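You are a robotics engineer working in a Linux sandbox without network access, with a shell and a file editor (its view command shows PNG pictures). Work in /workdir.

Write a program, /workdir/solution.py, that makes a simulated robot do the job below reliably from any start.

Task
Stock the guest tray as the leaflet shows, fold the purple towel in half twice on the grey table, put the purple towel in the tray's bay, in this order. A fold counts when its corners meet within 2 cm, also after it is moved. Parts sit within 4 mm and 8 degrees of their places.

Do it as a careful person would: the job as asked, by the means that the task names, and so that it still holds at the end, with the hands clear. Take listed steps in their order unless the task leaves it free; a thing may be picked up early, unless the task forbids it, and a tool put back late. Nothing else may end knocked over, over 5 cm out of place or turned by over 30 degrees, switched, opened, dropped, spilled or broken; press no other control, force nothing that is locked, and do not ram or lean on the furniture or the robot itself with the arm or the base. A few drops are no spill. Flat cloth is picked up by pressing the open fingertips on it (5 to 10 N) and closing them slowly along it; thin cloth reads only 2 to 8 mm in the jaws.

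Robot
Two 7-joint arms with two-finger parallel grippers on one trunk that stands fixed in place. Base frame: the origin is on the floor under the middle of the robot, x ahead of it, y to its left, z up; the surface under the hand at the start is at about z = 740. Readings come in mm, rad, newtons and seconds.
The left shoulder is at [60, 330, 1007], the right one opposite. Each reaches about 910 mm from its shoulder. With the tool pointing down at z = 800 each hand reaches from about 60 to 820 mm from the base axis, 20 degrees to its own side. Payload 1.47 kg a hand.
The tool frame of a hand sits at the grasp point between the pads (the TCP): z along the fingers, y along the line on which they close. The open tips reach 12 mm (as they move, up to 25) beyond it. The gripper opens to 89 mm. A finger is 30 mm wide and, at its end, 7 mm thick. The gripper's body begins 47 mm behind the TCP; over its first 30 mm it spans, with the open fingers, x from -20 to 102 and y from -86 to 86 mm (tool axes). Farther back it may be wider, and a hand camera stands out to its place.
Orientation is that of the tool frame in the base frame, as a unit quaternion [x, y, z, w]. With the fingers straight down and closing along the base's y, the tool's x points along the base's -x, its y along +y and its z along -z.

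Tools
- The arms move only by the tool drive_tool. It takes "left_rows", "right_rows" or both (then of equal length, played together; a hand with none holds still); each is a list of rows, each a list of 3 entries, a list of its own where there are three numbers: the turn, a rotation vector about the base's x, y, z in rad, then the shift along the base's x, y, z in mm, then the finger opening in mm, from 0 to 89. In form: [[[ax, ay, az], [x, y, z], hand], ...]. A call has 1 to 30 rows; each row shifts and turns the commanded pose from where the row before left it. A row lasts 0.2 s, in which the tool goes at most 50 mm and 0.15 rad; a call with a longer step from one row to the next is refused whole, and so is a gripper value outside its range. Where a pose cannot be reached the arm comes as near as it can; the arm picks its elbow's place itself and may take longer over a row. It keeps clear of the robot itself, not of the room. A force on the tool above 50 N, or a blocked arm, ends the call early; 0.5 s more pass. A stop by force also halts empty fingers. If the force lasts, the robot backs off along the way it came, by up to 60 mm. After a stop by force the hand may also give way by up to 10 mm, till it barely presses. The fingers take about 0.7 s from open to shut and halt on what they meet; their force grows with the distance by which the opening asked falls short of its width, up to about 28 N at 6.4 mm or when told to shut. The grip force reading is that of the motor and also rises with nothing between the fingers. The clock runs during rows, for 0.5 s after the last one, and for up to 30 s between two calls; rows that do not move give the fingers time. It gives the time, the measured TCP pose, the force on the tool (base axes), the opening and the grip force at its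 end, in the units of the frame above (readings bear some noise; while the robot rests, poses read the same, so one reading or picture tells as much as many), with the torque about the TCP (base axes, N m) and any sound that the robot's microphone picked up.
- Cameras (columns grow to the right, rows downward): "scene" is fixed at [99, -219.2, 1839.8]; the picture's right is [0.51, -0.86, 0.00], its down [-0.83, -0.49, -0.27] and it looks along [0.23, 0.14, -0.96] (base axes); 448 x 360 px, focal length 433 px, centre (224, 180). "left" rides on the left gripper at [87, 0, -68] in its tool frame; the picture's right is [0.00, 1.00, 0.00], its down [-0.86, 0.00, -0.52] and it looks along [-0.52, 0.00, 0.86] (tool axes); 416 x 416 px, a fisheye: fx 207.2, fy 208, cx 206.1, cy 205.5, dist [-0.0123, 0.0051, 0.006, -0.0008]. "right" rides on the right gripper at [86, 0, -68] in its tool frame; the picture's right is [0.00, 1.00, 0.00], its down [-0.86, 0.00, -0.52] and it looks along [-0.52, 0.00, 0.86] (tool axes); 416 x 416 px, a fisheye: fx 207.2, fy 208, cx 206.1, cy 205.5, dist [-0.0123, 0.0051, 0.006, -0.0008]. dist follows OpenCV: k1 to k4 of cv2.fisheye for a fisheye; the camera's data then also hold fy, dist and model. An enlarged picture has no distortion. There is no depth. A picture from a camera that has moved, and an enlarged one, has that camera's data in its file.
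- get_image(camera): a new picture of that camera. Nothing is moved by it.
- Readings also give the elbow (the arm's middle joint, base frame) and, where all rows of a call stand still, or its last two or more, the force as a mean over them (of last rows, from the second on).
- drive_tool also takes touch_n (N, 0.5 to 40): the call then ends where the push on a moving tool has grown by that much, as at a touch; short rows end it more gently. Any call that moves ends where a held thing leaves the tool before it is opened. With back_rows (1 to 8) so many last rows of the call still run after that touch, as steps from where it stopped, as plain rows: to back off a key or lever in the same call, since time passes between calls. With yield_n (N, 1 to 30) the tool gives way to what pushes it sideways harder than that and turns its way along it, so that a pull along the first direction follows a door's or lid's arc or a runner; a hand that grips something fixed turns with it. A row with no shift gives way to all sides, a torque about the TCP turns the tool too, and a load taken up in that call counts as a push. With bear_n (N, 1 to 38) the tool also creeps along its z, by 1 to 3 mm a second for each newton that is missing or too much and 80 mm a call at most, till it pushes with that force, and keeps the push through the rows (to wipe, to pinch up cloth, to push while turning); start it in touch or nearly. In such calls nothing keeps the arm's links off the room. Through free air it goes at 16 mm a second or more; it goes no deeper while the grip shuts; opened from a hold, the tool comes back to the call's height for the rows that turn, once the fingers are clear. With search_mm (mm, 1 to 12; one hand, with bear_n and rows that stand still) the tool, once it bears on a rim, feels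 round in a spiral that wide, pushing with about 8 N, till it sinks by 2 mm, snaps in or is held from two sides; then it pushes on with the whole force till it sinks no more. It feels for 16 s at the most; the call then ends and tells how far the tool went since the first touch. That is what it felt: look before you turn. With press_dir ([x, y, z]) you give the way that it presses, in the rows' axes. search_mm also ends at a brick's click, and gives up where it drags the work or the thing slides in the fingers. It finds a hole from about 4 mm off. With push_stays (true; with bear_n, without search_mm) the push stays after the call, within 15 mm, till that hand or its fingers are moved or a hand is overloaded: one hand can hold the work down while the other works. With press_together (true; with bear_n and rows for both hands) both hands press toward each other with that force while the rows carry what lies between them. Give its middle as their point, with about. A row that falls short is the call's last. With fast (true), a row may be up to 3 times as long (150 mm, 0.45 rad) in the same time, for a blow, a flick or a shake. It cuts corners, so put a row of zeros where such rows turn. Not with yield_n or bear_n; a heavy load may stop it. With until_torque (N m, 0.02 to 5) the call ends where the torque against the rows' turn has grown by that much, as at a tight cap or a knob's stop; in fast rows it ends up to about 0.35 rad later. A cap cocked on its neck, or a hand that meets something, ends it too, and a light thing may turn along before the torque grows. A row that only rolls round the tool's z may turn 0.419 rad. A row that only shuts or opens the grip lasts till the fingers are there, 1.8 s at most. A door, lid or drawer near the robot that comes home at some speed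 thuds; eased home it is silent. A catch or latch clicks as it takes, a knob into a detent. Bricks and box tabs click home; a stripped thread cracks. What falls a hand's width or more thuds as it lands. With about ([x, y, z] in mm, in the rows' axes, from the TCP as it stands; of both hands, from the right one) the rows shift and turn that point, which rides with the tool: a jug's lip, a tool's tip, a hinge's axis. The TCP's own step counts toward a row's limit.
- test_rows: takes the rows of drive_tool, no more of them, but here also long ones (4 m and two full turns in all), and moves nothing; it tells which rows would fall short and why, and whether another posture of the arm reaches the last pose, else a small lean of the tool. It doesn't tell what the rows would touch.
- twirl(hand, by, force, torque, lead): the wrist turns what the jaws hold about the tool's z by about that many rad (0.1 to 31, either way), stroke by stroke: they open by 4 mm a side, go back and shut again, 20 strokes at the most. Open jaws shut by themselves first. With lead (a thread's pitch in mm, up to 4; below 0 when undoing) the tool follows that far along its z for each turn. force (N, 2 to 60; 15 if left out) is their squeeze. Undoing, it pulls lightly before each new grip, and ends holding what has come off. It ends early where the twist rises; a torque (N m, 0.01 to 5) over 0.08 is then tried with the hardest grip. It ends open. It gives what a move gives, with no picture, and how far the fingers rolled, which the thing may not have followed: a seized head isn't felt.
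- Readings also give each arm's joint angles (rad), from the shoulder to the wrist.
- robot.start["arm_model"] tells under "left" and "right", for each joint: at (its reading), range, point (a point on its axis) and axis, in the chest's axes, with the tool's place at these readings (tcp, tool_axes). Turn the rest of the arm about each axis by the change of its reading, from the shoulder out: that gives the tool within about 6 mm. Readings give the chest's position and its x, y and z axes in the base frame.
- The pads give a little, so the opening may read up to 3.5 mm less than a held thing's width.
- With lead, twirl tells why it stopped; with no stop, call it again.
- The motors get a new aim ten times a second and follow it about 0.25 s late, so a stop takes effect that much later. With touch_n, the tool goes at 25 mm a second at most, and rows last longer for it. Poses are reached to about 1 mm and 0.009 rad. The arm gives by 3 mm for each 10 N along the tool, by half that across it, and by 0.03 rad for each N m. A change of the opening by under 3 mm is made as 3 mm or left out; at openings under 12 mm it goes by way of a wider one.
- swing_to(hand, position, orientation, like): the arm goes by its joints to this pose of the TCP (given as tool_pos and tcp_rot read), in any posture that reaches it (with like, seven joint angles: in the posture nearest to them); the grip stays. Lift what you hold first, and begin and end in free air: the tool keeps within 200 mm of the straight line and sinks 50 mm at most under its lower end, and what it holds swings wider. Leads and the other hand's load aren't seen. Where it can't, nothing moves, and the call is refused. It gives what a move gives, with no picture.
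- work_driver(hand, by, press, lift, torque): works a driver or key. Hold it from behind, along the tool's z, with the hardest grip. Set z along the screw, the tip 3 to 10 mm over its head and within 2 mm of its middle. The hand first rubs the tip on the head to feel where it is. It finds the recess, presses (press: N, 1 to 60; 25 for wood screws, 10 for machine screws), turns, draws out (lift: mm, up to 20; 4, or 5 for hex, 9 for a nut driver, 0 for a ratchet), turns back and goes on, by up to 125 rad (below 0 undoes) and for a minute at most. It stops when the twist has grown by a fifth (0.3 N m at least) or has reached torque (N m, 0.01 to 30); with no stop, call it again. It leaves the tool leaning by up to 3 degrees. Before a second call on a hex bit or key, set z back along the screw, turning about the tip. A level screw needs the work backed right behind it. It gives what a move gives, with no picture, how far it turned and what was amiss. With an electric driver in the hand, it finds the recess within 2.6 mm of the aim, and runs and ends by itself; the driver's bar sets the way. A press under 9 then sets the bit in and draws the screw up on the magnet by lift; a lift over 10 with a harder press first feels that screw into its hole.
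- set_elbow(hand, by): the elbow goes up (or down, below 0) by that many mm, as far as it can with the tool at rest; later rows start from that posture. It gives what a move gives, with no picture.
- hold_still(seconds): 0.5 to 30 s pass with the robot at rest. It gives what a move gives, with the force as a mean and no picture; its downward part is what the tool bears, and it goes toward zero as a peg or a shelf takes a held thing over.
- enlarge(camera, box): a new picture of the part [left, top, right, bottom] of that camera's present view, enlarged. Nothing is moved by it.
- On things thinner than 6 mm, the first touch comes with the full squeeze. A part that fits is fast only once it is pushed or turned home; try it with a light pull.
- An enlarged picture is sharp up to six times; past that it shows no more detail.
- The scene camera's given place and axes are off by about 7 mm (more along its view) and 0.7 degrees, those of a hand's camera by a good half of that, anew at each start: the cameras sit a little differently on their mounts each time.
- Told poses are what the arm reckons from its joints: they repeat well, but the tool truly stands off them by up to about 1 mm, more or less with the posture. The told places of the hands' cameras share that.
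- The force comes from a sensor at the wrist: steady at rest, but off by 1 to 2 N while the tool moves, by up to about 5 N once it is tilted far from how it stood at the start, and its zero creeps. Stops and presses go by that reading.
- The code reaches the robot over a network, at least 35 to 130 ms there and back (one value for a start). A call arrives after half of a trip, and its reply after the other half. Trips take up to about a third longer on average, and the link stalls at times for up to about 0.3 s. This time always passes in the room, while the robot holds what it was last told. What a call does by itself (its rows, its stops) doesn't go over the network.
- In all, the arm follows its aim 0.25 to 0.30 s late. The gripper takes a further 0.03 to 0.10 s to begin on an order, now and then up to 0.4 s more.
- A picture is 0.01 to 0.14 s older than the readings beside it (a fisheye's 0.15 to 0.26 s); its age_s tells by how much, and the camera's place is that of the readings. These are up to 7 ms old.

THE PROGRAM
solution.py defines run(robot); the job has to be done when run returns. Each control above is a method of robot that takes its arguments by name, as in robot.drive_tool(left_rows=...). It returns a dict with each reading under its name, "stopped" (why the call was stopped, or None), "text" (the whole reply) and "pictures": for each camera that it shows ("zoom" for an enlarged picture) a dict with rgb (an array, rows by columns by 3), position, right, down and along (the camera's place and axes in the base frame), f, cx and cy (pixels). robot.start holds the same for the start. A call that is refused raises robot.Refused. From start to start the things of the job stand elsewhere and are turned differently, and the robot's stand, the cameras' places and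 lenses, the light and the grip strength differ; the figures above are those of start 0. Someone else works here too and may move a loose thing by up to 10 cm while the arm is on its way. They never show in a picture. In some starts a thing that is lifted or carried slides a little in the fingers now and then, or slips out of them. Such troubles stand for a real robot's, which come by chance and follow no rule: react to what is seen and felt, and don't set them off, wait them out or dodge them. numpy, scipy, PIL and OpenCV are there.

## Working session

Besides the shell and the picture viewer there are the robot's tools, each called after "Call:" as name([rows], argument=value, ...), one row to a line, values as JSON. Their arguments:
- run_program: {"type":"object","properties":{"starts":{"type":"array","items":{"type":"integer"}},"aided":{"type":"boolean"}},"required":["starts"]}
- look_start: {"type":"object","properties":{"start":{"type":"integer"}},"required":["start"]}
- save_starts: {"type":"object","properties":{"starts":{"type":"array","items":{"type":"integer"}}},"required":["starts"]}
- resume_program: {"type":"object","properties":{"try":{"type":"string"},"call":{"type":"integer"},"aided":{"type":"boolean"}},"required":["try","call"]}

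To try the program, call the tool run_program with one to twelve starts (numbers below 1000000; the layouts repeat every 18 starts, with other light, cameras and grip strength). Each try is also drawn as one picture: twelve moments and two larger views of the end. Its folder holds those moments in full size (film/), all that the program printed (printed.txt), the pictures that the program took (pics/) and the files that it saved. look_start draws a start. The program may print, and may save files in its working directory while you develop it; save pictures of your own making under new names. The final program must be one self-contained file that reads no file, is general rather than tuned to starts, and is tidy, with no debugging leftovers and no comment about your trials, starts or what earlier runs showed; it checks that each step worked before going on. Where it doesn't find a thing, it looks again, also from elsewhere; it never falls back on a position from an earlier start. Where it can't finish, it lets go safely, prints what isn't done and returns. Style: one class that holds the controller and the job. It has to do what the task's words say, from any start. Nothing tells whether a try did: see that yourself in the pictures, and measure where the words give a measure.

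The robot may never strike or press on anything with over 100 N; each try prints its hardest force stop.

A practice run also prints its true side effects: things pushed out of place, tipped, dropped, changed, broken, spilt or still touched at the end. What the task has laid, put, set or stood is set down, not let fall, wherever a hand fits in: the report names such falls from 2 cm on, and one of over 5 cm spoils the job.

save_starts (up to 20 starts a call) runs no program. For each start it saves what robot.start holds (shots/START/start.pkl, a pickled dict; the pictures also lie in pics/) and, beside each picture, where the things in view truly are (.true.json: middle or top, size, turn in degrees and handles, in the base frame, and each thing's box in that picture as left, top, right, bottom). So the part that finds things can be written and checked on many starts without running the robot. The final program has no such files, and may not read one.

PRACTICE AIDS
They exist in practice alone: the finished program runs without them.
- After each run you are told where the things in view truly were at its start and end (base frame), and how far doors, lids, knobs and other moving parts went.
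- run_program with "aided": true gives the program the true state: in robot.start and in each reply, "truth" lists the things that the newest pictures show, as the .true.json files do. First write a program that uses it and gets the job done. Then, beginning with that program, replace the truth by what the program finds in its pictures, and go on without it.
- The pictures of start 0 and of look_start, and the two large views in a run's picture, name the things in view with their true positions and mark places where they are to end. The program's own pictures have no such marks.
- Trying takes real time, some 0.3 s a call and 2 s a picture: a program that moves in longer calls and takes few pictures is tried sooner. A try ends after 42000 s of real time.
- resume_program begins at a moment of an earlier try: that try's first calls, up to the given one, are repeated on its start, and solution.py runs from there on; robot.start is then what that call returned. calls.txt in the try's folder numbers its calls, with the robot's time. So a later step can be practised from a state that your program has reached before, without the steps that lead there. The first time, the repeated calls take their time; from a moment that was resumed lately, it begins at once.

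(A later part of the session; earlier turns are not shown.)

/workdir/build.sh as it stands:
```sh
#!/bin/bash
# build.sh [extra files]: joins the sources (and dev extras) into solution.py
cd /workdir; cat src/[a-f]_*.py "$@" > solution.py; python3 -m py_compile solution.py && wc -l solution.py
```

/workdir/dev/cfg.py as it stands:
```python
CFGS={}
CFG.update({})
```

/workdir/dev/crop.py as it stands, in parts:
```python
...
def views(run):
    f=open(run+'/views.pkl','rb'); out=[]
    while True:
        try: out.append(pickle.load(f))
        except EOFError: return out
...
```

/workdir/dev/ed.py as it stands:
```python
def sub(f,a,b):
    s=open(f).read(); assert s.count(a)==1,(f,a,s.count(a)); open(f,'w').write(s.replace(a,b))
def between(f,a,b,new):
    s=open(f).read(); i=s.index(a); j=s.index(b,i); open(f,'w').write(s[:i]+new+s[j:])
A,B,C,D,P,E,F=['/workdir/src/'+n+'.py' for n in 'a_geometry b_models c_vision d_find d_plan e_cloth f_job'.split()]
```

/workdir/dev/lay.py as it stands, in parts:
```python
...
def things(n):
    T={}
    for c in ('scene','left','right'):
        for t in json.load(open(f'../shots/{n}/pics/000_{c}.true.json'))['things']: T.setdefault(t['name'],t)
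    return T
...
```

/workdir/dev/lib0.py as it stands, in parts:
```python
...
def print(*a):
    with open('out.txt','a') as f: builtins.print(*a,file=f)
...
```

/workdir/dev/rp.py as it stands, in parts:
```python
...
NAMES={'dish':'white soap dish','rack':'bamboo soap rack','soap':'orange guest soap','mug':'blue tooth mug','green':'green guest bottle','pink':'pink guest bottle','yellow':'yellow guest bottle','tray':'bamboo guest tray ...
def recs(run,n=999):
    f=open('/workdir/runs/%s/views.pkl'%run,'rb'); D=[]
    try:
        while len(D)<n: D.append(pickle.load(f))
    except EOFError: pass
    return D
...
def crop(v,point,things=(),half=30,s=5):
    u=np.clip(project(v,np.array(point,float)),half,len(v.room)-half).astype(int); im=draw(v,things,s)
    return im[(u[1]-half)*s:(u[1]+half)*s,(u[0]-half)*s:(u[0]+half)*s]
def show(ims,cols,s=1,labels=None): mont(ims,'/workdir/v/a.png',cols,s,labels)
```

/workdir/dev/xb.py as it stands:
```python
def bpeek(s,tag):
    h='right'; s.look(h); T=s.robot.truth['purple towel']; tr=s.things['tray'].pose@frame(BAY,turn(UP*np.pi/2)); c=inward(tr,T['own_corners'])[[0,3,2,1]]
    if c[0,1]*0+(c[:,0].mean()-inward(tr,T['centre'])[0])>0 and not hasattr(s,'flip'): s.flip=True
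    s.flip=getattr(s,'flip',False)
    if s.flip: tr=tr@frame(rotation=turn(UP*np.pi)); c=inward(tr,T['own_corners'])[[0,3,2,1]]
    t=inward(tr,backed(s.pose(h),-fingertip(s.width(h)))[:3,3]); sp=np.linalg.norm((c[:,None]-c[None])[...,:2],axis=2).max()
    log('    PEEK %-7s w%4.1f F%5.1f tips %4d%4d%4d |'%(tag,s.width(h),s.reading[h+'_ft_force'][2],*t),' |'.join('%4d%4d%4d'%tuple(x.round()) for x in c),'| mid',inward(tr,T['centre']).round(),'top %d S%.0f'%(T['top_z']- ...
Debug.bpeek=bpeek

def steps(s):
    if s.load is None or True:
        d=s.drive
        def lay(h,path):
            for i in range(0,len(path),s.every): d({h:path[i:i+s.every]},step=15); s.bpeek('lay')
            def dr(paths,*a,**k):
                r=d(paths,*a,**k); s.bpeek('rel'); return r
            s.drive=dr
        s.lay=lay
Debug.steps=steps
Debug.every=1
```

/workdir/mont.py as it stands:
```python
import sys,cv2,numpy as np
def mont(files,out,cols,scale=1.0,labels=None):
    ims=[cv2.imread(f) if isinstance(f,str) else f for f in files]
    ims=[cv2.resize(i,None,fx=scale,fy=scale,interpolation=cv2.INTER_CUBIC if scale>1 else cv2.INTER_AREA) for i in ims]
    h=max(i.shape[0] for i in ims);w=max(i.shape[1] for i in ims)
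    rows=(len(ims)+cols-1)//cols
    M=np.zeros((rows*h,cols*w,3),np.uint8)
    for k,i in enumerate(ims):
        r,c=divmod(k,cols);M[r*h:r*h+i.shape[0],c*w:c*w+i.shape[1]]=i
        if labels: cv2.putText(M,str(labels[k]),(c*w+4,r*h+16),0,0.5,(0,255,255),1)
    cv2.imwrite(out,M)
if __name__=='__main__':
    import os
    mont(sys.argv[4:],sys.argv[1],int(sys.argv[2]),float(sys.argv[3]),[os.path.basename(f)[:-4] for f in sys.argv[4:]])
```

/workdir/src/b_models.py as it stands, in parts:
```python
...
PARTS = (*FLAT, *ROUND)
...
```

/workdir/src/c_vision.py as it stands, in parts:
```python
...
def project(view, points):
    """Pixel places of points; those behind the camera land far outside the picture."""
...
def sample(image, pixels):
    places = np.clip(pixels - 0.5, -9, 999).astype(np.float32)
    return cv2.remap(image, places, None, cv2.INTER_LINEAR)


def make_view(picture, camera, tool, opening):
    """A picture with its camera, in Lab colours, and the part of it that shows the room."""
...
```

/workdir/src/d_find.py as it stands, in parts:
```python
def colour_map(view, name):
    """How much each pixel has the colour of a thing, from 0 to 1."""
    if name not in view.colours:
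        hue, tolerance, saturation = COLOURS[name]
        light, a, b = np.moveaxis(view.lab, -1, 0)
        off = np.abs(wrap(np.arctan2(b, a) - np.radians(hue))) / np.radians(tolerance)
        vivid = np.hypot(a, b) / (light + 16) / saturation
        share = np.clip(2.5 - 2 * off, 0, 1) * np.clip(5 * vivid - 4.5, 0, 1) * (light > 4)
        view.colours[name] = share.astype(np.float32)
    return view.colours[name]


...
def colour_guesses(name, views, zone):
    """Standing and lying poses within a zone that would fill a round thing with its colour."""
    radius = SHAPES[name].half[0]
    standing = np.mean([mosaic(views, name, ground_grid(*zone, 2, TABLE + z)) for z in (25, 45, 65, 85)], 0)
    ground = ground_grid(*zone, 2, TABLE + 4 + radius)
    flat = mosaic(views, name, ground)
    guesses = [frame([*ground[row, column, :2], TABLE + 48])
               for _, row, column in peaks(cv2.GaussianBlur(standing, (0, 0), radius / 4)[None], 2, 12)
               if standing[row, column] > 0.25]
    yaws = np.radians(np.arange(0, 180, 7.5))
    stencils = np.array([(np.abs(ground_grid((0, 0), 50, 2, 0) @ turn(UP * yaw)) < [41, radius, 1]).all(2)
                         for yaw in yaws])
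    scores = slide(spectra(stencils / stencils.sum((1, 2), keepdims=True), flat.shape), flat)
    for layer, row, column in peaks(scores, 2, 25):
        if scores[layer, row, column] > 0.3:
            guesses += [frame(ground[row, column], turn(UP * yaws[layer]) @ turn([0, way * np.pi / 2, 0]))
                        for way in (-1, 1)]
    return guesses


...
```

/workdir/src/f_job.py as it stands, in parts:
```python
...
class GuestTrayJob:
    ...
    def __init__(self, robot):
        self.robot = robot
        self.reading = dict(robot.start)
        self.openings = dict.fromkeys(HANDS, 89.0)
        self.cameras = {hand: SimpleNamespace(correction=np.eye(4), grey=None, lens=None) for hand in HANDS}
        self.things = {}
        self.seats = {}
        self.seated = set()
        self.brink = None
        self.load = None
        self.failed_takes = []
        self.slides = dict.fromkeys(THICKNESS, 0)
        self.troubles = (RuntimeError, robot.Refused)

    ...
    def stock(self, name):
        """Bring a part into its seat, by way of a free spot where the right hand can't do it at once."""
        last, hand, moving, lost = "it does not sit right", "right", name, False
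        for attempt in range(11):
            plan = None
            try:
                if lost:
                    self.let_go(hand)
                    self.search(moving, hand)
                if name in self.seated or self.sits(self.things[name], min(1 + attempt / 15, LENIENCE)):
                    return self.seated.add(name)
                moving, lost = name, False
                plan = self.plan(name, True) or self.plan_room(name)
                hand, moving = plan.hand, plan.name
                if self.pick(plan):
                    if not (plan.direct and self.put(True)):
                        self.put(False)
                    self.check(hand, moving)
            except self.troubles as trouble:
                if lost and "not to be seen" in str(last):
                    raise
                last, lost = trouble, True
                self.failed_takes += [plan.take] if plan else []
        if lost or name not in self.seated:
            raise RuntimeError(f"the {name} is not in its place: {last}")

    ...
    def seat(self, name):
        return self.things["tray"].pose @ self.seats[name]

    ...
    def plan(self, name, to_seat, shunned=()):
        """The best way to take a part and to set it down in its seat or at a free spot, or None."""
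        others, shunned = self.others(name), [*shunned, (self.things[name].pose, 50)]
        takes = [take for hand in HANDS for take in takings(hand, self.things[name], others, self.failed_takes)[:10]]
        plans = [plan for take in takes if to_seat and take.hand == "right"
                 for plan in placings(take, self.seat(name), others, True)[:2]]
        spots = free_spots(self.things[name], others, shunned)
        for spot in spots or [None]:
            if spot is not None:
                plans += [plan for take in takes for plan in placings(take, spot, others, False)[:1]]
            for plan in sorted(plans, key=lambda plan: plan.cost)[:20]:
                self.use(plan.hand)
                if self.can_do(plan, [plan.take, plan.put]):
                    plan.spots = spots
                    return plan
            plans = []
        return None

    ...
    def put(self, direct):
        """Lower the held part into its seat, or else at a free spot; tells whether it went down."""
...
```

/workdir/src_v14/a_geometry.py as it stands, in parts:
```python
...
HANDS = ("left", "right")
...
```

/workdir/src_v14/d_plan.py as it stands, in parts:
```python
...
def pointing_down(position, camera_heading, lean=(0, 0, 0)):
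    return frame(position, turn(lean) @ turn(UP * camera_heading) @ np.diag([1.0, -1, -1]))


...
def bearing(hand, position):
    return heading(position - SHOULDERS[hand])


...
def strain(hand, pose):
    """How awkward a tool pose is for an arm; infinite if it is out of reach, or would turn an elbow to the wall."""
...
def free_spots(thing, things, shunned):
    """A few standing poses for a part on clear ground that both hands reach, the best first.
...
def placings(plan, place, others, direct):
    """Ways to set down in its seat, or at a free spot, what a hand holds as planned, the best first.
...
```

```bash
cd /workdir; cp -r src src_v15; grep -E "plan|TROUBLE|END" runs/068_start88/out.txt | cut -c1-220 | head -50; cat mk.py | head -60; ls dev | head -100
```

```text
   plan dish left [405. -15. 753.] cost 5.1 w56/16 lean/swivel [0.  0.5 0.  0.5]
   plan dish right direct cost 0.1 w56/16 lean/swivel [ 0.  -1.   0.  -1.2]
   plan rack left [510.  135.  744.5] cost 4.0 w44/16 lean/swivel [ 0.  -0.4  0.  -0.4]
   plan rack right direct cost 0.6 w44/16 lean/swivel [ 0.  -1.6  0.  -1.2]
   plan soap right direct cost 3.4 w40/16 lean/swivel [ 0.2  0.2  0.2 -1.3]
  !! TROUBLE RuntimeError('stopped in row 9 (right hand): the held thing left the tool; the commanded pose is now the measured one')
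   plan soap right direct cost 9.2 w40/16 lean/swivel [ 0.4 -1.8  0.4 -1.3]
   plan yellow right direct cost 2.4 w28/16 lean/swivel [ 0.  -0.1  0.  -0. ]
   plan pink left [405. 135. 790.] cost 4.0 w28/16 lean/swivel [0.  0.4 0.  0.4]
   plan pink left [495. 120. 781.] cost 4.0 w28/16 lean/swivel [0.  0.5 0.  0.5]
   plan pink left [405. 135. 790.] cost 4.0 w28/16 lean/swivel [0.  0.4 0.  0.4]
   plan pink left [495. 120. 781.] cost 4.0 w28/16 lean/swivel [0.  0.5 0.  0.5]
   plan pink left [405. 135. 790.] cost 4.0 w28/16 lean/swivel [0.  0.4 0.  0.3]
   plan pink left [495. 120. 781.] cost 4.0 w28/16 lean/swivel [0.  0.5 0.  0.5]
   plan pink left [405. 135. 790.] cost 4.0 w28/16 lean/swivel [0.  0.4 0.  0.3]
   plan pink left [495. 120. 781.] cost 4.0 w28/16 lean/swivel [0.  0.5 0.  0.5]
   plan pink left [405. 135. 790.] cost 4.0 w28/16 lean/swivel [0.  0.4 0.  0.6]
   plan pink left [495. 120. 781.] cost 4.0 w28/16 lean/swivel [0.  0.5 0.  0.5]
   plan pink left [405. 135. 790.] cost 4.0 w28/16 lean/swivel [0.  0.4 0.  0.6]
  !! TROUBLE RuntimeError('the pink is not in its place: it does not sit right')
END t534 calls 388 pics 76 cpu 36 left bulges 488 458
import pickle,subprocess
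def mk(cfgs={},default={},extra=[]):
    D={}
    for n,c in cfgs.items():
        p=pickle.load(open('/workdir/shots/%d/start.pkl'%n,'rb'))['pictures']['scene']['position']; k=round(float(p[0]+p[1]),1); assert k not in D; D[k]=c
    open('/workdir/dev/cfg.py','w').write('CFGS=%r\nCFG.update(%r)\n'%(D,default))
    subprocess.run(['/workdir/build.sh','dev/debug.py',*extra,'dev/cfg.py']); print(list(cfgs))

def res(run,before,steps,**cfg):
    """dev build that goes on from the last call before a traced step of an earlier try"""
    import re,base64
    L=open('/workdir/runs/%s/out.txt'%run).read().split('\n'); i=[k for k,l in enumerate(L) if l.strip().startswith(before)][0]
    call=int(re.search(r' c(\d+) ',L[i]).group(1)); n=[int(re.search(r'pic(\d+)',l).group(1)) for l in L[:i] if re.search(r'pic\d',l)][-1]
    f=open('/workdir/runs/%s/views.pkl'%run,'rb'); D=[pickle.load(f) for _ in range(n+2)]
    S=dict(things=D[-1]['things'],brink=230 if D[-1]['things']['leaflet'][0,3]<640 else 280,**{d['hand']:(d['correction'],d['grey']) for d in D})
    cfg=dict(cfg,steps=steps,towel=1,state=base64.b64encode(pickle.dumps(S,2)).decode())
    open('/workdir/dev/cfg.py','w').write('CFGS={}\nCFG.update(%r)\n'%cfg)
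    subprocess.run(['/workdir/build.sh','dev/debug.py','dev/cfg.py'],stdout=subprocess.DEVNULL); print('call',call)

def xp(run,call,code,**cfg):
    """dev build that runs some code from a call of an earlier try on"""
    import base64,textwrap
    n=sum(1 for l in open('/workdir/runs/%s/calls.txt'%run) if l.split()[0].isdigit() and int(l.split()[0])<=call and l.split()[-1] in('get_image','enlarge'))
    f=open('/workdir/runs/%s/views.pkl'%run,'rb'); D=[pickle.load(f) for _ in range(n)]
    S=dict(things=D[-1]['things'],brink=230 if D[-1]['things']['leaflet'][0,3]<640 else 280,**{d['hand']:(d['correction'],d['grey']) for d in D})
    cfg=dict(cfg,steps=['xp'],towel=1,watch=1,state=base64.b64encode(pickle.dumps(S,2)).decode())
    open('/workdir/dev/cfg.py','w').write('CFGS={}\nCFG.update(%r)\ndef xp(s):\n    s.openings={h:(0.0 if s.width(h)<22 else s.width(h)) for h in HANDS}; T=s.things["towel"]; ahead,left=T.pose[:3,0],T.pose[:3,1]; h="right"\n%s\nDebug.xp=xp\n'%(cfg,textwrap.indent(textwrap.dedent(code),'    ')))
    subprocess.run(['/workdir/build.sh','dev/debug.py','dev/xb.py','dev/cfg.py'],stdout=subprocess.DEVNULL)
arm.py
cal0.npy
calR.pkl
cfg.py
cl.py
crop.py
debug.py
ds.py
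e1.py
e10.py
e11.py
e12.py
e13.py
e2.py
e3.py
e4.py
e5.py
e6.py
e7.py
e8.py
e9.py
ed.py
fin.py
fk.py
fr.py
ft.py
g58.pkl
lay.py
lib0.py
m2.py
m3.py
m4.py
m5.py
m6.py
meas.py
mf.py
o1.txt
o2.txt
rp.py
t1.py
t10.py
t11.py
t12.py
t13.py
t14.py
t15.py
t16.py
t17.py
t18.py
t19.py
t2.py
t20.py
t21.py
t22.py
t23.py
t24.py
t25.py
t26.py
t27.py
t28.py
t29.py
t3.py
t30.py
t31.py
t32.py
t33.py
t34.py
t35.py
t36.py
t37.py
t38.py
t39.py
t4.py
t40.py
t41.py
t42.py
t43.py
t44.py
t45.py
t46.py
t47.py
t48.py
t49.py
t5.py
t50.py
t51.py
t52.py
t53.py
t54.py
t55.py
t56.py
t57.py
t58.py
t6.py
t7.py
t8.py
t9.py
tray0.pkl
world0.pkl
world1.pkl
```

```bash
cd /workdir; cat dev/rp.py; ls runs/068_start99 | head -30; grep -E "plan|TROUBLE|END|find|search" runs/068_start99/out.txt | cut -c1-220 | head -50
```

```text
import pickle,glob,sys,os,time
sys.path.insert(0,'/workdir')
from mont import mont
for f in sorted(glob.glob('/workdir/src/[a-e]_*.py')): exec(compile(open(f).read(),f,'exec'))
np.set_printoptions(precision=2,suppress=True,linewidth=170)
NAMES={'dish':'white soap dish','rack':'bamboo soap rack','soap':'orange guest soap','mug':'blue tooth mug','green':'green guest bottle','pink':'pink guest bottle','yellow':'yellow guest bottle','tray':'bamboo guest tray','board':'toiletries board'}
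def recs(run,n=999):
    f=open('/workdir/runs/%s/views.pkl'%run,'rb'); D=[]
    try:
        while len(D)<n: D.append(pickle.load(f))
    except EOFError: pass
    return D
def first(run):
    D=recs(run,13); C={h:SimpleNamespace(correction=np.eye(4),grey=None) for h in HANDS}; V={h:[] for h in HANDS}
    for i,d in enumerate(D):
        v=make_view(d['picture'],C[d['hand']],d['tool'],d['width'])
        if i: V[d['hand']].append(v)
    for h in HANDS: calibrate_on_fingers(V[h])
    return V,D[-1]['truth']
def view_of(d):
    return make_view(d['picture'],SimpleNamespace(correction=d['correction'],grey=d['grey']),d['tool'],d['width'])
def draw(v,things=(),s=1,others=(),col=(255,0,0)):
    im=np.clip(v.rgb*255,0,255).astype('u1'); im[v.room<0.5]//=2; im=cv2.resize(im,None,fx=s,fy=s,interpolation=cv2.INTER_CUBIC)
    for t in things:
        P,_=outline(t.shape,inward(t.pose,eye_pose(v)[:3,3])); P=outward(t.pose,P); P=P[in_sight(v,P,t,others)]
        for u in project(v,P)*s:
            if 0<=u[0]<im.shape[1]-1 and 0<=u[1]<im.shape[0]-1: im[int(u[1]),int(u[0])]=col
    return im[...,::-1].copy()
def crop(v,point,things=(),half=30,s=5):
    u=np.clip(project(v,np.array(point,float)),half,len(v.room)-half).astype(int); im=draw(v,things,s)
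    return im[(u[1]-half)*s:(u[1]+half)*s,(u[0]-half)*s:(u[0]+half)*s]
def show(ims,cols,s=1,labels=None): mont(ims,'/workdir/v/a.png',cols,s,labels)
calls.txt
film
film.png
joints.txt
notes.pkl
out.txt
pics
printed.txt
solution.py
views.pkl
 search pink left [t51 c39 cpu4]
  !! TROUBLE RuntimeError('the pink is not to be seen')
END t127 calls 90 pics 28 cpu 6 left bulges 479 455
```

```bash
cd /workdir; cat > /tmp/e.py <<'EOF'
exec(open('/workdir/dev/ed.py').read())
sub(F,'''        self.failed_takes = []
''','''        self.failed_takes = []
        self.detours = dict.fromkeys(PARTS, 0)
''')
sub(F,'''        spots = free_spots(self.things[name], others, shunned)
        for spot in spots or [None]:
            if spot is not None:
                plans += [plan for take in takes for plan in placings(take, spot, others, False)[:1]]
            for plan in sorted(plans, key=lambda plan: plan.cost)[:20]:
''','''        spots, seat = free_spots(self.things[name], others, shunned), self.seat(name)[:3, 3]
        # A detour does not spare the arm the way to the seat, and each further one is less likely to help.
        detour = min(strain("right", pointing_down(seat, bearing("right", seat))), 10) + 6 * self.detours[name]
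        for spot in spots or [None]:
            if spot is not None:
                plans += [plan for take in takes for plan in placings(take, spot, others, False)[:1]]
            for plan in sorted(plans, key=lambda plan: plan.cost + detour * (not plan.direct))[:20]:
''')
sub(F,'''                        self.put(False)
                    self.check''','''                        self.put(False)
                        self.detours[moving] += 1
                    self.check''')
EOF
python3 /tmp/e.py; cat > dev/t59.py <<'EOF'
exec(open('/workdir/dev/rp.py').read())
D=recs('068_start99',28)
show([np.asarray(d['picture']['rgb'])[...,::-1].copy() for d in D[:13] if d['hand']=='left'][:6],3)
for d in D[:13]: print(d['hand'],d['grey'])
EOF
python3 dev/t59.py
```

```text
left [254.23 254.01 254.13]
left [254.23 254.01 254.13]
right [191.01 190.02 187.62]
left [254.23 254.01 254.13]
right [191.01 190.02 187.62]
left [254.23 254.01 254.13]
right [191.01 190.02 187.62]
left [254.23 254.01 254.13]
right [191.01 190.02 187.62]
left [254.23 254.01 254.13]
right [191.01 190.02 187.62]
left [254.23 254.01 254.13]
right [191.01 190.02 187.62]
```

View /workdir/v/a.png

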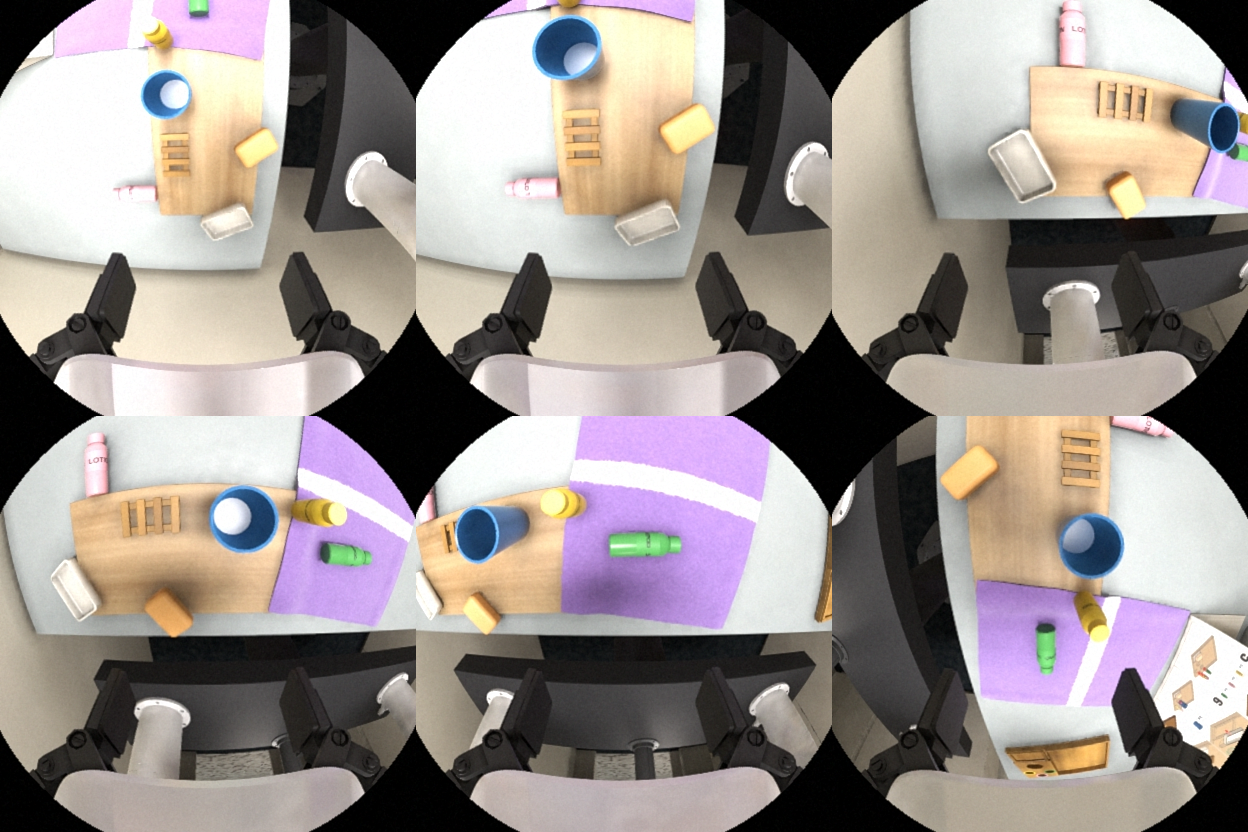

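```bash
cd /workdir; cat > /tmp/e.py <<'EOF'
exec(open('/workdir/dev/ed.py').read())
sub(D,'''        view.colours[name] = share.astype(np.float32)
''','''        if name == "pink":
            share = np.maximum(share, colour_map(view, "pale pink") * view.bright)
        view.colours[name] = share.astype(np.float32)
''')
sub(D,"if standing[row, column] > 0.25]","if standing[row, column] > 0.1]")
sub(D,"if scores[layer, row, column] > 0.3:","if scores[layer, row, column] > 0.1:")
EOF
python3 /tmp/e.py; python3 dev/t58.py 0 0 068_start99; cat > dev/t60.py <<'EOF'
exec(open('/workdir/dev/rp.py').read())
import glob
for f in sorted(glob.glob('runs/06[3-8]_start*/views.pkl')):
    run=f.split('/')[1]
    D=recs(run,13)
    if len(D)<13: continue
    out={}
    for h in HANDS:
        g=[]
        for d in D:
            if d['hand']==h:
                c=SimpleNamespace(correction=np.eye(4),grey=None); make_view(d['picture'],c,d['tool'],d['width']); g.append(int(c.grey.mean()))
        out[h]=g
    print(run,out)
EOF
python3 dev/t60.py
```

```text
start99 tr 0.55 ye 0.63 pi 0.45 gr 0.74 mu 0.66 so 0.56 di 0.53 ra 0.55 bo 0.54 | wall -1 brink -4 leaf 0 towel 6.0 cam [1, 1] [1, 0, 2]
063_start41 {'left': [202, 186, 171, 199, 189, 212, 191], 'right': [160, 185, 164, 139, 154, 149]}
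064_start233 {'left': [173, 161, 157, 173, 177, 184, 177], 'right': [177, 156, 171, 154, 161, 170]}
064_start54 {'left': [190, 170, 176, 177, 185, 198, 180], 'right': [164, 164, 138, 117, 161, 165]}
064_start55 {'left': [165, 137, 138, 158, 149, 148, 159], 'right': [175, 159, 162, 159, 146, 170]}
064_start56 {'left': [216, 190, 163, 197, 201, 204, 160], 'right': [203, 185, 167, 155, 172, 213]}
064_start58 {'left': [201, 191, 169, 188, 187, 194, 189], 'right': [201, 185, 165, 147, 172, 184]}
064_start59 {'left': [168, 156, 152, 173, 184, 185, 185], 'right': [165, 156, 141, 124, 155, 146]}
064_start60 {'left': [173, 144, 142, 145, 167, 154, 150], 'right': [177, 178, 160, 161, 180, 174]}
064_start61 {'left': [152, 139, 155, 162, 160, 147, 141], 'right': [133, 145, 135, 125, 130, 137]}
064_start62 {'left': [158, 165, 151, 156, 163, 185, 160], 'right': [169, 147, 151, 126, 154, 153]}
064_start65 {'left': [193, 191, 177, 199, 200, 170, 183], 'right': [183, 180, 179, 144, 172, 172]}
064_start67 {'left': [181, 178, 180, 178, 167, 162, 165], 'right': [187, 162, 153, 161, 182, 167]}
064_start69 {'left': [150, 164, 165, 167, 155, 156, 151], 'right': [147, 139, 125, 140, 127, 145]}
066_start233 {'left': [173, 161, 157, 172, 177, 184, 178], 'right': [177, 156, 170, 153, 160, 169]}
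066_start45 {'left': [150, 143, 142, 158, 175, 169, 155], 'right': [144, 152, 140, 124, 143, 150]}
066_start46 {'left': [188, 184, 180, 174, 183, 183, 171], 'right': [198, 186, 184, 167, 192, 205]}
066_start52 {'left': [189, 181, 166, 183, 180, 175, 170], 'right': [204, 188, 165, 155, 176, 173]}
066_start56 {'left': [216, 190, 162, 197, 201, 204, 160], 'right': [203, 184, 166, 154, 171, 211]}
066_start58 {'left': [201, 191, 169, 188, 187, 194, 189], 'right': [200, 184, 164, 145, 170, 182]}
066_start60 {'left': [173, 144, 143, 145, 166, 154, 151], 'right': [177, 178, 160, 161, 180, 173]}
066_start61 {'left': [152, 139, 154, 161, 158, 149, 135], 'right': [133, 145, 135, 123, 135, 135]}
066_start62 {'left': [158, 165, 152, 156, 163, 185, 160], 'right': [169, 148, 151, 126, 154, 154]}
066_start65 {'left': [193, 191, 177, 199, 200, 170, 183], 'right': [183, 180, 178, 144, 171, 172]}
066_start67 {'left': [181, 178, 180, 178, 167, 162, 165], 'right': [187, 162, 152, 160, 182, 167]}
066_start69 {'left': [150, 164, 165, 167, 155, 170, 147], 'right': [147, 139, 126, 141, 129, 150]}
067_start72 {'left': [182, 176, 175, 173, 186, 183, 174], 'right': [189, 173, 156, 149, 158, 160]}
067_start73 {'left': [201, 179, 163, 194, 200, 201, 187], 'right': [168, 174, 206, 187, 185, 221]}
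067_start74 {'left': [173, 168, 163, 187, 192, 178, 160], 'right': [203, 173, 159, 152, 163, 182]}
067_start75 {'left': [178, 185, 167, 158, 169, 174, 170], 'right': [147, 158, 161, 138, 142, 144]}
067_start76 {'left': [180, 166, 149, 185, 188, 179, 168], 'right': [185, 157, 147, 146, 149, 162]}
067_start77 {'left': [194, 179, 157, 180, 175, 181, 164], 'right': [180, 174, 177, 148, 161, 167]}
067_start78 {'left': [187, 170, 168, 170, 182, 168, 167], 'right': [194, 189, 180, 182, 198, 206]}
067_start79 {'left': [195, 197, 186, 192, 190, 209, 193], 'right': [143, 146, 154, 119, 141, 135]}
067_start80 {'left': [159, 155, 140, 152, 141, 151, 149], 'right': [167, 167, 131, 143, 153, 174]}
067_start81 {'left': [161, 153, 141, 172, 174, 162, 139], 'right': [143, 152, 160, 143, 169, 150]}
067_start82 {'left': [176, 170, 150, 152, 163, 162, 154], 'right': [166, 152, 167, 145, 165, 162]}
067_start83 {'left': [182, 181, 158, 169, 162, 179, 150], 'right': [176, 176, 153, 151, 153, 175]}
068_start100 {'left': [181, 177, 190, 193, 202, 184, 176], 'right': [168, 190, 199, 166, 176, 197]}
068_start251 {'left': [202, 188, 166, 184, 200, 180, 188], 'right': [170, 171, 171, 157, 163, 181]}
068_start84 {'left': [202, 183, 171, 214, 215, 180, 181], 'right': [152, 154, 139, 131, 134, 153]}
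068_start85 {'left': [169, 161, 165, 178, 177, 171, 161], 'right': [173, 161, 160, 132, 137, 168]}
068_start86 {'left': [150, 162, 149, 152, 151, 154, 156], 'right': [172, 146, 133, 137, 146, 169]}
068_start87 {'left': [158, 150, 158, 154, 153, 158, 151], 'right': [170, 137, 130, 131, 145, 152]}
068_start88 {'left': [144, 155, 136, 159, 157, 170, 152], 'right': [169, 154, 155, 149, 156, 170]}
068_start90 {'left': [207, 199, 178, 201, 201, 176, 166], 'right': [172, 186, 154, 146, 175, 174]}
068_start93 {'left': [185, 167, 162, 160, 186, 164, 145], 'right': [159, 159, 139, 126, 138, 134]}
068_start94 {'left': [174, 172, 165, 174, 181, 163, 162], 'right': [171, 208, 172, 178, 211, 192]}
068_start96 {'left': [190, 166, 169, 190, 204, 193, 170], 'right': [195, 180, 174, 152, 183, 171]}
068_start99 {'left': [254, 250, 224, 230, 242, 238, 236], 'right': [189, 226, 207, 176, 207, 186]}
```

```bash
cd /workdir; (python3 dev/t58.py 0 250 > dev/o1.txt 2>&1 &  python3 dev/t58.py 1 250 > dev/o2.txt 2>&1; wait); cat dev/o1.txt dev/o2.txt;  (python3 dev/t58.py 0 0 > dev/o1.txt 2>&1 &  python3 dev/t58.py 1 0 > dev/o2.txt 2>&1; wait); cat dev/o1.txt dev/o2.txt
```

```text
start72 tr 0.71 ye 0.51 pi 0.53 gr 0.56 mu 0.52 so 0.43 di 0.47 ra 0.43 bo 0.45 | wall 2 brink -6 leaf -15 towel 8.0 cam [1, 1] [1, 0, 2]
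start74 tr 0.63 ye 0.74 pi 0.39 gr 0.73 mu 0.60 so 0.59 di 0.46 ra 0.54 bo 0.70 | wall 3 brink -6 leaf 56 towel 3.0 cam [1, 1] [1, 0, 2]
start76 tr 0.53 ye 0.53 pi 0.44 gr 0.55 mu 0.49 so 0.44 di 0.50 ra 0.49 bo 0.42 | wall -1 brink -4 leaf -1 towel 7.0 cam [1, 1] [1, 0, 2]
start78 tr 0.67 ye 0.06!!20 pi 0.00!!363 gr 0.69 mu 0.56 so 0.24!!130 di 0.63 ra 0.16!!142 bo 0.66 | wall -68 brink -6 leaf -39 towel 5.0 cam [1, 1] [1, 0, 2]
start80 tr 0.63 ye 0.53 pi 0.62 gr 0.50 mu 0.63 so 0.63 di 0.52 ra 0.55 bo 0.62 | wall 2 brink -4 leaf 56 towel 11.0 cam [1, 1] [1, 0, 2]
start82 tr 0.42 ye 0.30 pi 0.62 gr 0.59 mu 0.54 so 0.55 di 0.48 ra 0.50 bo 0.63 | wall -1 brink -2 leaf 53 towel 7.0 cam [1, 1] [1, 0, 2]
start84 tr 0.59 ye 0.57 pi 0.47 gr 0.56 mu 0.48 so 0.46 di 0.43 ra 0.37 bo 0.50 | wall -1 brink -4 leaf 54 towel 6.0 cam [1, 1] [1, 0, 2]
start86 tr 0.62 ye 0.06!!18 pi 0.54 gr 0.61 mu 0.57 so 0.54 di 0.45 ra 0.50 bo 0.59 | wall -1 brink -2 leaf 57 towel 7.0 cam [1, 1] [1, 0, 2]
start88 tr 0.54 ye 0.73 pi 0.65 gr 0.76 mu 0.65 so 0.62 di 0.48 ra 0.55 bo 0.60 | wall -1 brink -4 leaf 54 towel 8.0 cam [1, 1] [1, 0, 2]
start73 tr 0.43 ye 0.55 pi 0.47 gr 0.61 mu 0.51 so 0.50 di 0.46 ra 0.41 bo 0.59 | wall -4 brink -4 leaf 52 towel 6.0 cam [1, 1] [1, 0, 2]
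start75 tr 0.54 ye 0.47 pi 0.56 gr 0.71 mu 0.58 so 0.51 di 0.65 ra 0.53 bo 0.62 | wall 2 brink -4 leaf 50 towel 8.0 cam [1, 1] [1, 0, 2]
start77 tr 0.52 ye 0.65 pi 0.49 gr 0.63 mu 0.64 so 0.59 di 0.50 ra 0.47 bo 0.64 | wall 2 brink -4 leaf 8 towel 12.0 cam [1, 1] [1, 0, 2]
start79 tr 0.67 ye 0.49 pi 0.46 gr 0.62 mu 0.57 so 0.40 di 0.45 ra 0.46 bo 0.42 | wall 2 brink -6 leaf 42 towel 8.0 cam [1, 1] [1, 0, 2]
start81 tr 0.57 ye 0.56 pi 0.48 gr 0.70 mu 0.55 so 0.53 di 0.55 ra 0.49 bo 0.50 | wall -165 brink -6 leaf -31 towel 7.0 cam [1, 1] [1, 0, 2]
start83 tr 0.49 ye 0.74 pi 0.61 gr 0.59 mu 0.61 so 0.53 di 0.49 ra 0.54 bo 0.69 | wall -1 brink -4 leaf 54 towel 12.0 cam [1, 1] [1, 0, 2]
start85 tr 0.63 ye 0.47 pi 0.46 gr 0.54!!5 mu 0.48 so 0.60 di 0.43 ra 0.44 bo 0.51 | wall 6 brink -4 leaf 42 towel 8.0 cam [1, 1] [1, 0, 2]
start87 tr 0.56 ye 0.12!!333 pi 0.66 gr 0.68 mu 0.62 so 0.59 di 0.51!!4 ra 0.54 bo 0.65 | wall 2 brink -4 leaf 58 towel 7.0 cam [1, 1] [1, 0, 2]
start251 tr 0.68 ye 0.63 pi 0.39 gr 0.58 mu 0.66 so 0.49 di 0.52 ra 0.55 bo 0.66 | wall -1 brink -6 leaf 56 towel 3.0 cam [1, 1] [1, 0, 2]
start72 tr 0.72 ye 0.53 pi 0.58 gr 0.57 mu 0.53 so 0.42 di 0.48 ra 0.43 bo 0.44 | wall 2 brink -6 leaf 0 towel 8.0 cam [1, 1] [1, 0, 2]
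start74 tr 0.63 ye 0.79 pi 0.75 gr 0.73 mu 0.60 so 0.58 di 0.52 ra 0.55 bo 0.71 | wall 3 brink -6 leaf 0 towel 2.0 cam [1, 1] [1, 0, 2]
start76 tr 0.52 ye 0.54 pi 0.45 gr 0.55 mu 0.48 so 0.45 di 0.54 ra 0.49 bo 0.42 | wall -1 brink -4 leaf -1 towel 7.0 cam [1, 1] [1, 0, 2]
start78 tr 0.68 ye 0.69!!5 pi 0.69 gr 0.69 mu 0.57 so 0.56 di 0.61 ra 0.52 bo 0.72 | wall -4 brink -6 leaf -7 towel 5.0 cam [1, 1] [1, 0, 2]
start80 tr 0.65 ye 0.56 pi 0.62 gr 0.50 mu 0.63 so 0.63 di 0.53 ra 0.55 bo 0.62 | wall 2 brink -4 leaf 12 towel 11.0 cam [1, 1] [1, 0, 2]
start82 tr 0.43 ye 0.62 pi 0.64 gr 0.59 mu 0.54 so 0.57 di 0.48 ra 0.50 bo 0.63 | wall 3 brink -2 leaf 9 towel 7.0 cam [1, 1] [1, 0, 2]
start84 tr 0.59 ye 0.63 pi 0.48 gr 0.55 mu 0.49 so 0.46 di 0.43 ra 0.37 bo 0.52 | wall -1 brink -2 leaf 6 towel 6.0 cam [1, 1] [1, 0, 2]
start86 tr 0.62 ye 0.56 pi 0.56 gr 0.62 mu 0.57 so 0.52 di 0.46 ra 0.50 bo 0.59 | wall -1 brink -2 leaf 9 towel 6.0 cam [1, 1] [1, 0, 2]
start88 tr 0.55 ye 0.77 pi 0.69 gr 0.78 mu 0.65 so 0.62 di 0.58 ra 0.57 bo 0.65 | wall -1 brink -4 leaf 6 towel 9.0 cam [1, 1] [1, 0, 2]
start73 tr 0.46 ye 0.54 pi 0.48 gr 0.62 mu 0.51 so 0.49 di 0.47 ra 0.42 bo 0.58 | wall -4 brink -4 leaf 0 towel 4.0 cam [1, 1] [1, 0, 2]
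start75 tr 0.56 ye 0.54 pi 0.57 gr 0.72 mu 0.58 so 0.50 di 0.69 ra 0.53 bo 0.62 | wall 2 brink -4 leaf 6 towel 8.0 cam [1, 1] [1, 0, 2]
start77 tr 0.52 ye 0.65 pi 0.48 gr 0.63 mu 0.63 so 0.59 di 0.50 ra 0.48 bo 0.64 | wall 2 brink -4 leaf 8 towel 12.0 cam [1, 1] [1, 0, 2]
start79 tr 0.68 ye 0.54 pi 0.46 gr 0.62 mu 0.57 so 0.40 di 0.47 ra 0.46 bo 0.43 | wall 2 brink -6 leaf -5 towel 7.0 cam [1, 1] [1, 0, 2]
start81 tr 0.58 ye 0.62 pi 0.53 gr 0.63 mu 0.54 so 0.52 di 0.57 ra 0.49 bo 0.54 | wall -1 brink -4 leaf -3 towel 7.0 cam [1, 1] [1, 0, 2]
start83 tr 0.49 ye 0.75 pi 0.63 gr 0.58 mu 0.61 so 0.56 di 0.49 ra 0.54 bo 0.71 | wall -1 brink -4 leaf 10 towel 12.0 cam [1, 1] [1, 0, 2]
start85 tr 0.64 ye 0.49 pi 0.47 gr 0.55!!5 mu 0.48 so 0.60 di 0.51 ra 0.44 bo 0.54 | wall 6 brink -4 leaf 10 towel 8.0 cam [1, 1] [1, 0, 2]
start87 tr 0.56 ye 0.60 pi 0.68 gr 0.67 mu 0.62 so 0.56 di 0.51!!4 ra 0.54 bo 0.66 | wall 2 brink -4 leaf 10 towel 7.0 cam [1, 1] [1, 0, 2]
start251 tr 0.73 ye 0.65 pi 0.43 gr 0.58 mu 0.66 so 0.48 di 0.54 ra 0.56 bo 0.66 | wall -1 brink -6 leaf 4 towel 4.0 cam [1, 1] [1, 0, 2]
```

```bash
cd /workdir; for L in 215 232 115; do (python3 dev/t58.py 0 $L > dev/o1.txt 2>&1 &  python3 dev/t58.py 1 $L > dev/o2.txt 2>&1; wait); echo L $L; cat dev/o1.txt dev/o2.txt | awk '{s=$1; for(i=2;i<=NF;i++){ if($i ~ /!!/) s=s" "$(i-1)" "$i; if($i=="wall"||$i=="leaf"||$i=="towel") s=s" "$i" "$(i+1)}; print s}'; done
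```

```text
L 215
start72 wall 2 leaf -3 towel 8.0
start74 wall 3 leaf -3 towel 2.0
start76 wall -1 leaf -1 towel 7.0
start78 ye 0.69!!5 wall -4 leaf -11 towel 5.0
start80 wall 2 leaf 0 towel 10.0
start82 wall 3 leaf 1 towel 7.0
start84 wall -1 leaf 2 towel 6.0
start86 wall -1 leaf 33 towel 6.0
start88 wall -1 leaf 2 towel 8.0
start73 wall -4 leaf 56 towel 5.0
start75 wall 2 leaf 62 towel 8.0
start77 wall 2 leaf 4 towel 12.0
start79 wall 2 leaf -5 towel 7.0
start81 wall -1 leaf -11 towel 7.0
start83 wall -1 leaf 6 towel 12.0
start85 gr 0.55!!5 wall 6 leaf 2 towel 8.0
start87 di 0.51!!4 wall 2 leaf -1 towel 7.0
start251 wall -1 leaf 0 towel 4.0
L 232
start72 wall 2 leaf -3 towel 8.0
start74 wall 3 leaf -3 towel 2.0
start76 wall -1 leaf -1 towel 7.0
start78 ye 0.19!!23 wall -4 leaf -35 towel 5.0
start80 wall 2 leaf 60 towel 10.0
start82 wall 3 leaf 17 towel 7.0
start84 wall -1 leaf -5 towel 6.0
start86 ye 0.04!!18 wall -1 leaf 33 towel 6.0
start88 wall -1 leaf 2 towel 8.0
start73 wall 0 leaf 52 towel 6.0
start75 wall 2 leaf 50 towel 8.0
start77 wall 2 leaf -3 towel 12.0
start79 wall 2 leaf 54 towel 7.0
start81 wall -1 leaf 56 towel 7.0
start83 wall 3 leaf 18 towel 12.0
start85 gr 0.55!!5 wall 6 leaf 42 towel 8.0
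start87 di 0.51!!4 wall 2 leaf 26 towel 7.0
start251 wall -1 leaf 60 towel 4.0
L 115
start72 wall 2 leaf -3 towel 8.0
start74 wall -1 leaf 0 towel 3.0
start76 wall -1 leaf -1 towel 7.0
start78 ye 0.69!!5 wall -4 leaf -55 towel 5.0
start80 wall 2 leaf 12 towel 11.0
start82 wall -1 leaf 9 towel 7.0
start84 wall -1 leaf 6 towel 5.0
start86 wall -1 leaf 9 towel 6.0
start88 wall -1 leaf 6 towel 9.0
start73 wall -4 leaf 0 towel 5.0
start75 wall 2 leaf 6 towel 8.0
start77 wall 2 leaf 8 towel 12.0
start79 wall 2 leaf -5 towel 7.0
start81 wall -1 leaf -3 towel 7.0
start83 wall -1 leaf 10 towel 12.0
start85 gr 0.54!!5 wall 6 leaf 10 towel 8.0
start87 di 0.50!!4 wall 2 leaf 10 towel 7.0
start251 wall -1 leaf 4 towel 4.0
```

```bash
cd /workdir; cat > dev/t61.py <<'EOF'
exec(open('/workdir/dev/rp.py').read())
ims=[]
for run in ('067_start78','068_start86','068_start87'):
    level=240
    D=recs(run,13); C={h:SimpleNamespace(correction=np.eye(4),grey=None) for h in HANDS}; T=D[-1]['truth']; c=np.array(T[NAMES['yellow']]['centre'])
    for i,d in enumerate(D):
        if d['hand']!='left': continue
        p=dict(d['picture']); p['rgb']=np.clip(np.asarray(p['rgb'])*(level/d['grey'].mean()),0,255).astype('u1')
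        v=make_view(p,C[d['hand']],d['tool'],d['width'])
        if not i: continue
        u=project(v,c[None])[None]
        if sample(v.room,u)[0,0]<0.5: continue
        L,a,b=sample(v.lab,u)[0,0]; print(run,i,sample(np.float32(p['rgb']),u)[0,0],'L %.0f hue %.0f sat %.2f'%(L,np.degrees(np.arctan2(b,a)),np.hypot(a,b)/(L+16)))
        ims.append(crop(v,c,half=30,s=3))
show(ims,6)
EOF
python3 dev/t61.py
```

```text
067_start78 5 [255.   255.   115.25] L 45 hue 110 sat 0.50
067_start78 7 [255.   255.   139.23] L 45 hue 112 sat 0.39
067_start78 9 [255.   255.   109.94] L 45 hue 109 sat 0.52
068_start86 1 [255.   255.   109.13] L 45 hue 109 sat 0.57
068_start86 3 [255.   241.12  73.48] L 43 hue 103 sat 0.67
068_start86 5 [255.  255.  114.3] L 45 hue 109 sat 0.54
068_start86 7 [255.   255.   111.09] L 45 hue 109 sat 0.56
068_start86 9 [255.   255.    80.98] L 45 hue 107 sat 0.66
068_start86 11 [255.   247.86  76.16] L 44 hue 104 sat 0.66
068_start87 1 [255.   255.   115.86] L 45 hue 108 sat 0.51
068_start87 3 [255.   255.    92.47] L 45 hue 107 sat 0.61
068_start87 5 [255.   255.    87.63] L 45 hue 107 sat 0.63
068_start87 7 [255.   255.   105.78] L 45 hue 107 sat 0.58
068_start87 9 [255.   224.01  70.4 ] L 41 hue 96 sat 0.64
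068_start87 11 [255.   255.    84.72] L 45 hue 107 sat 0.64
```

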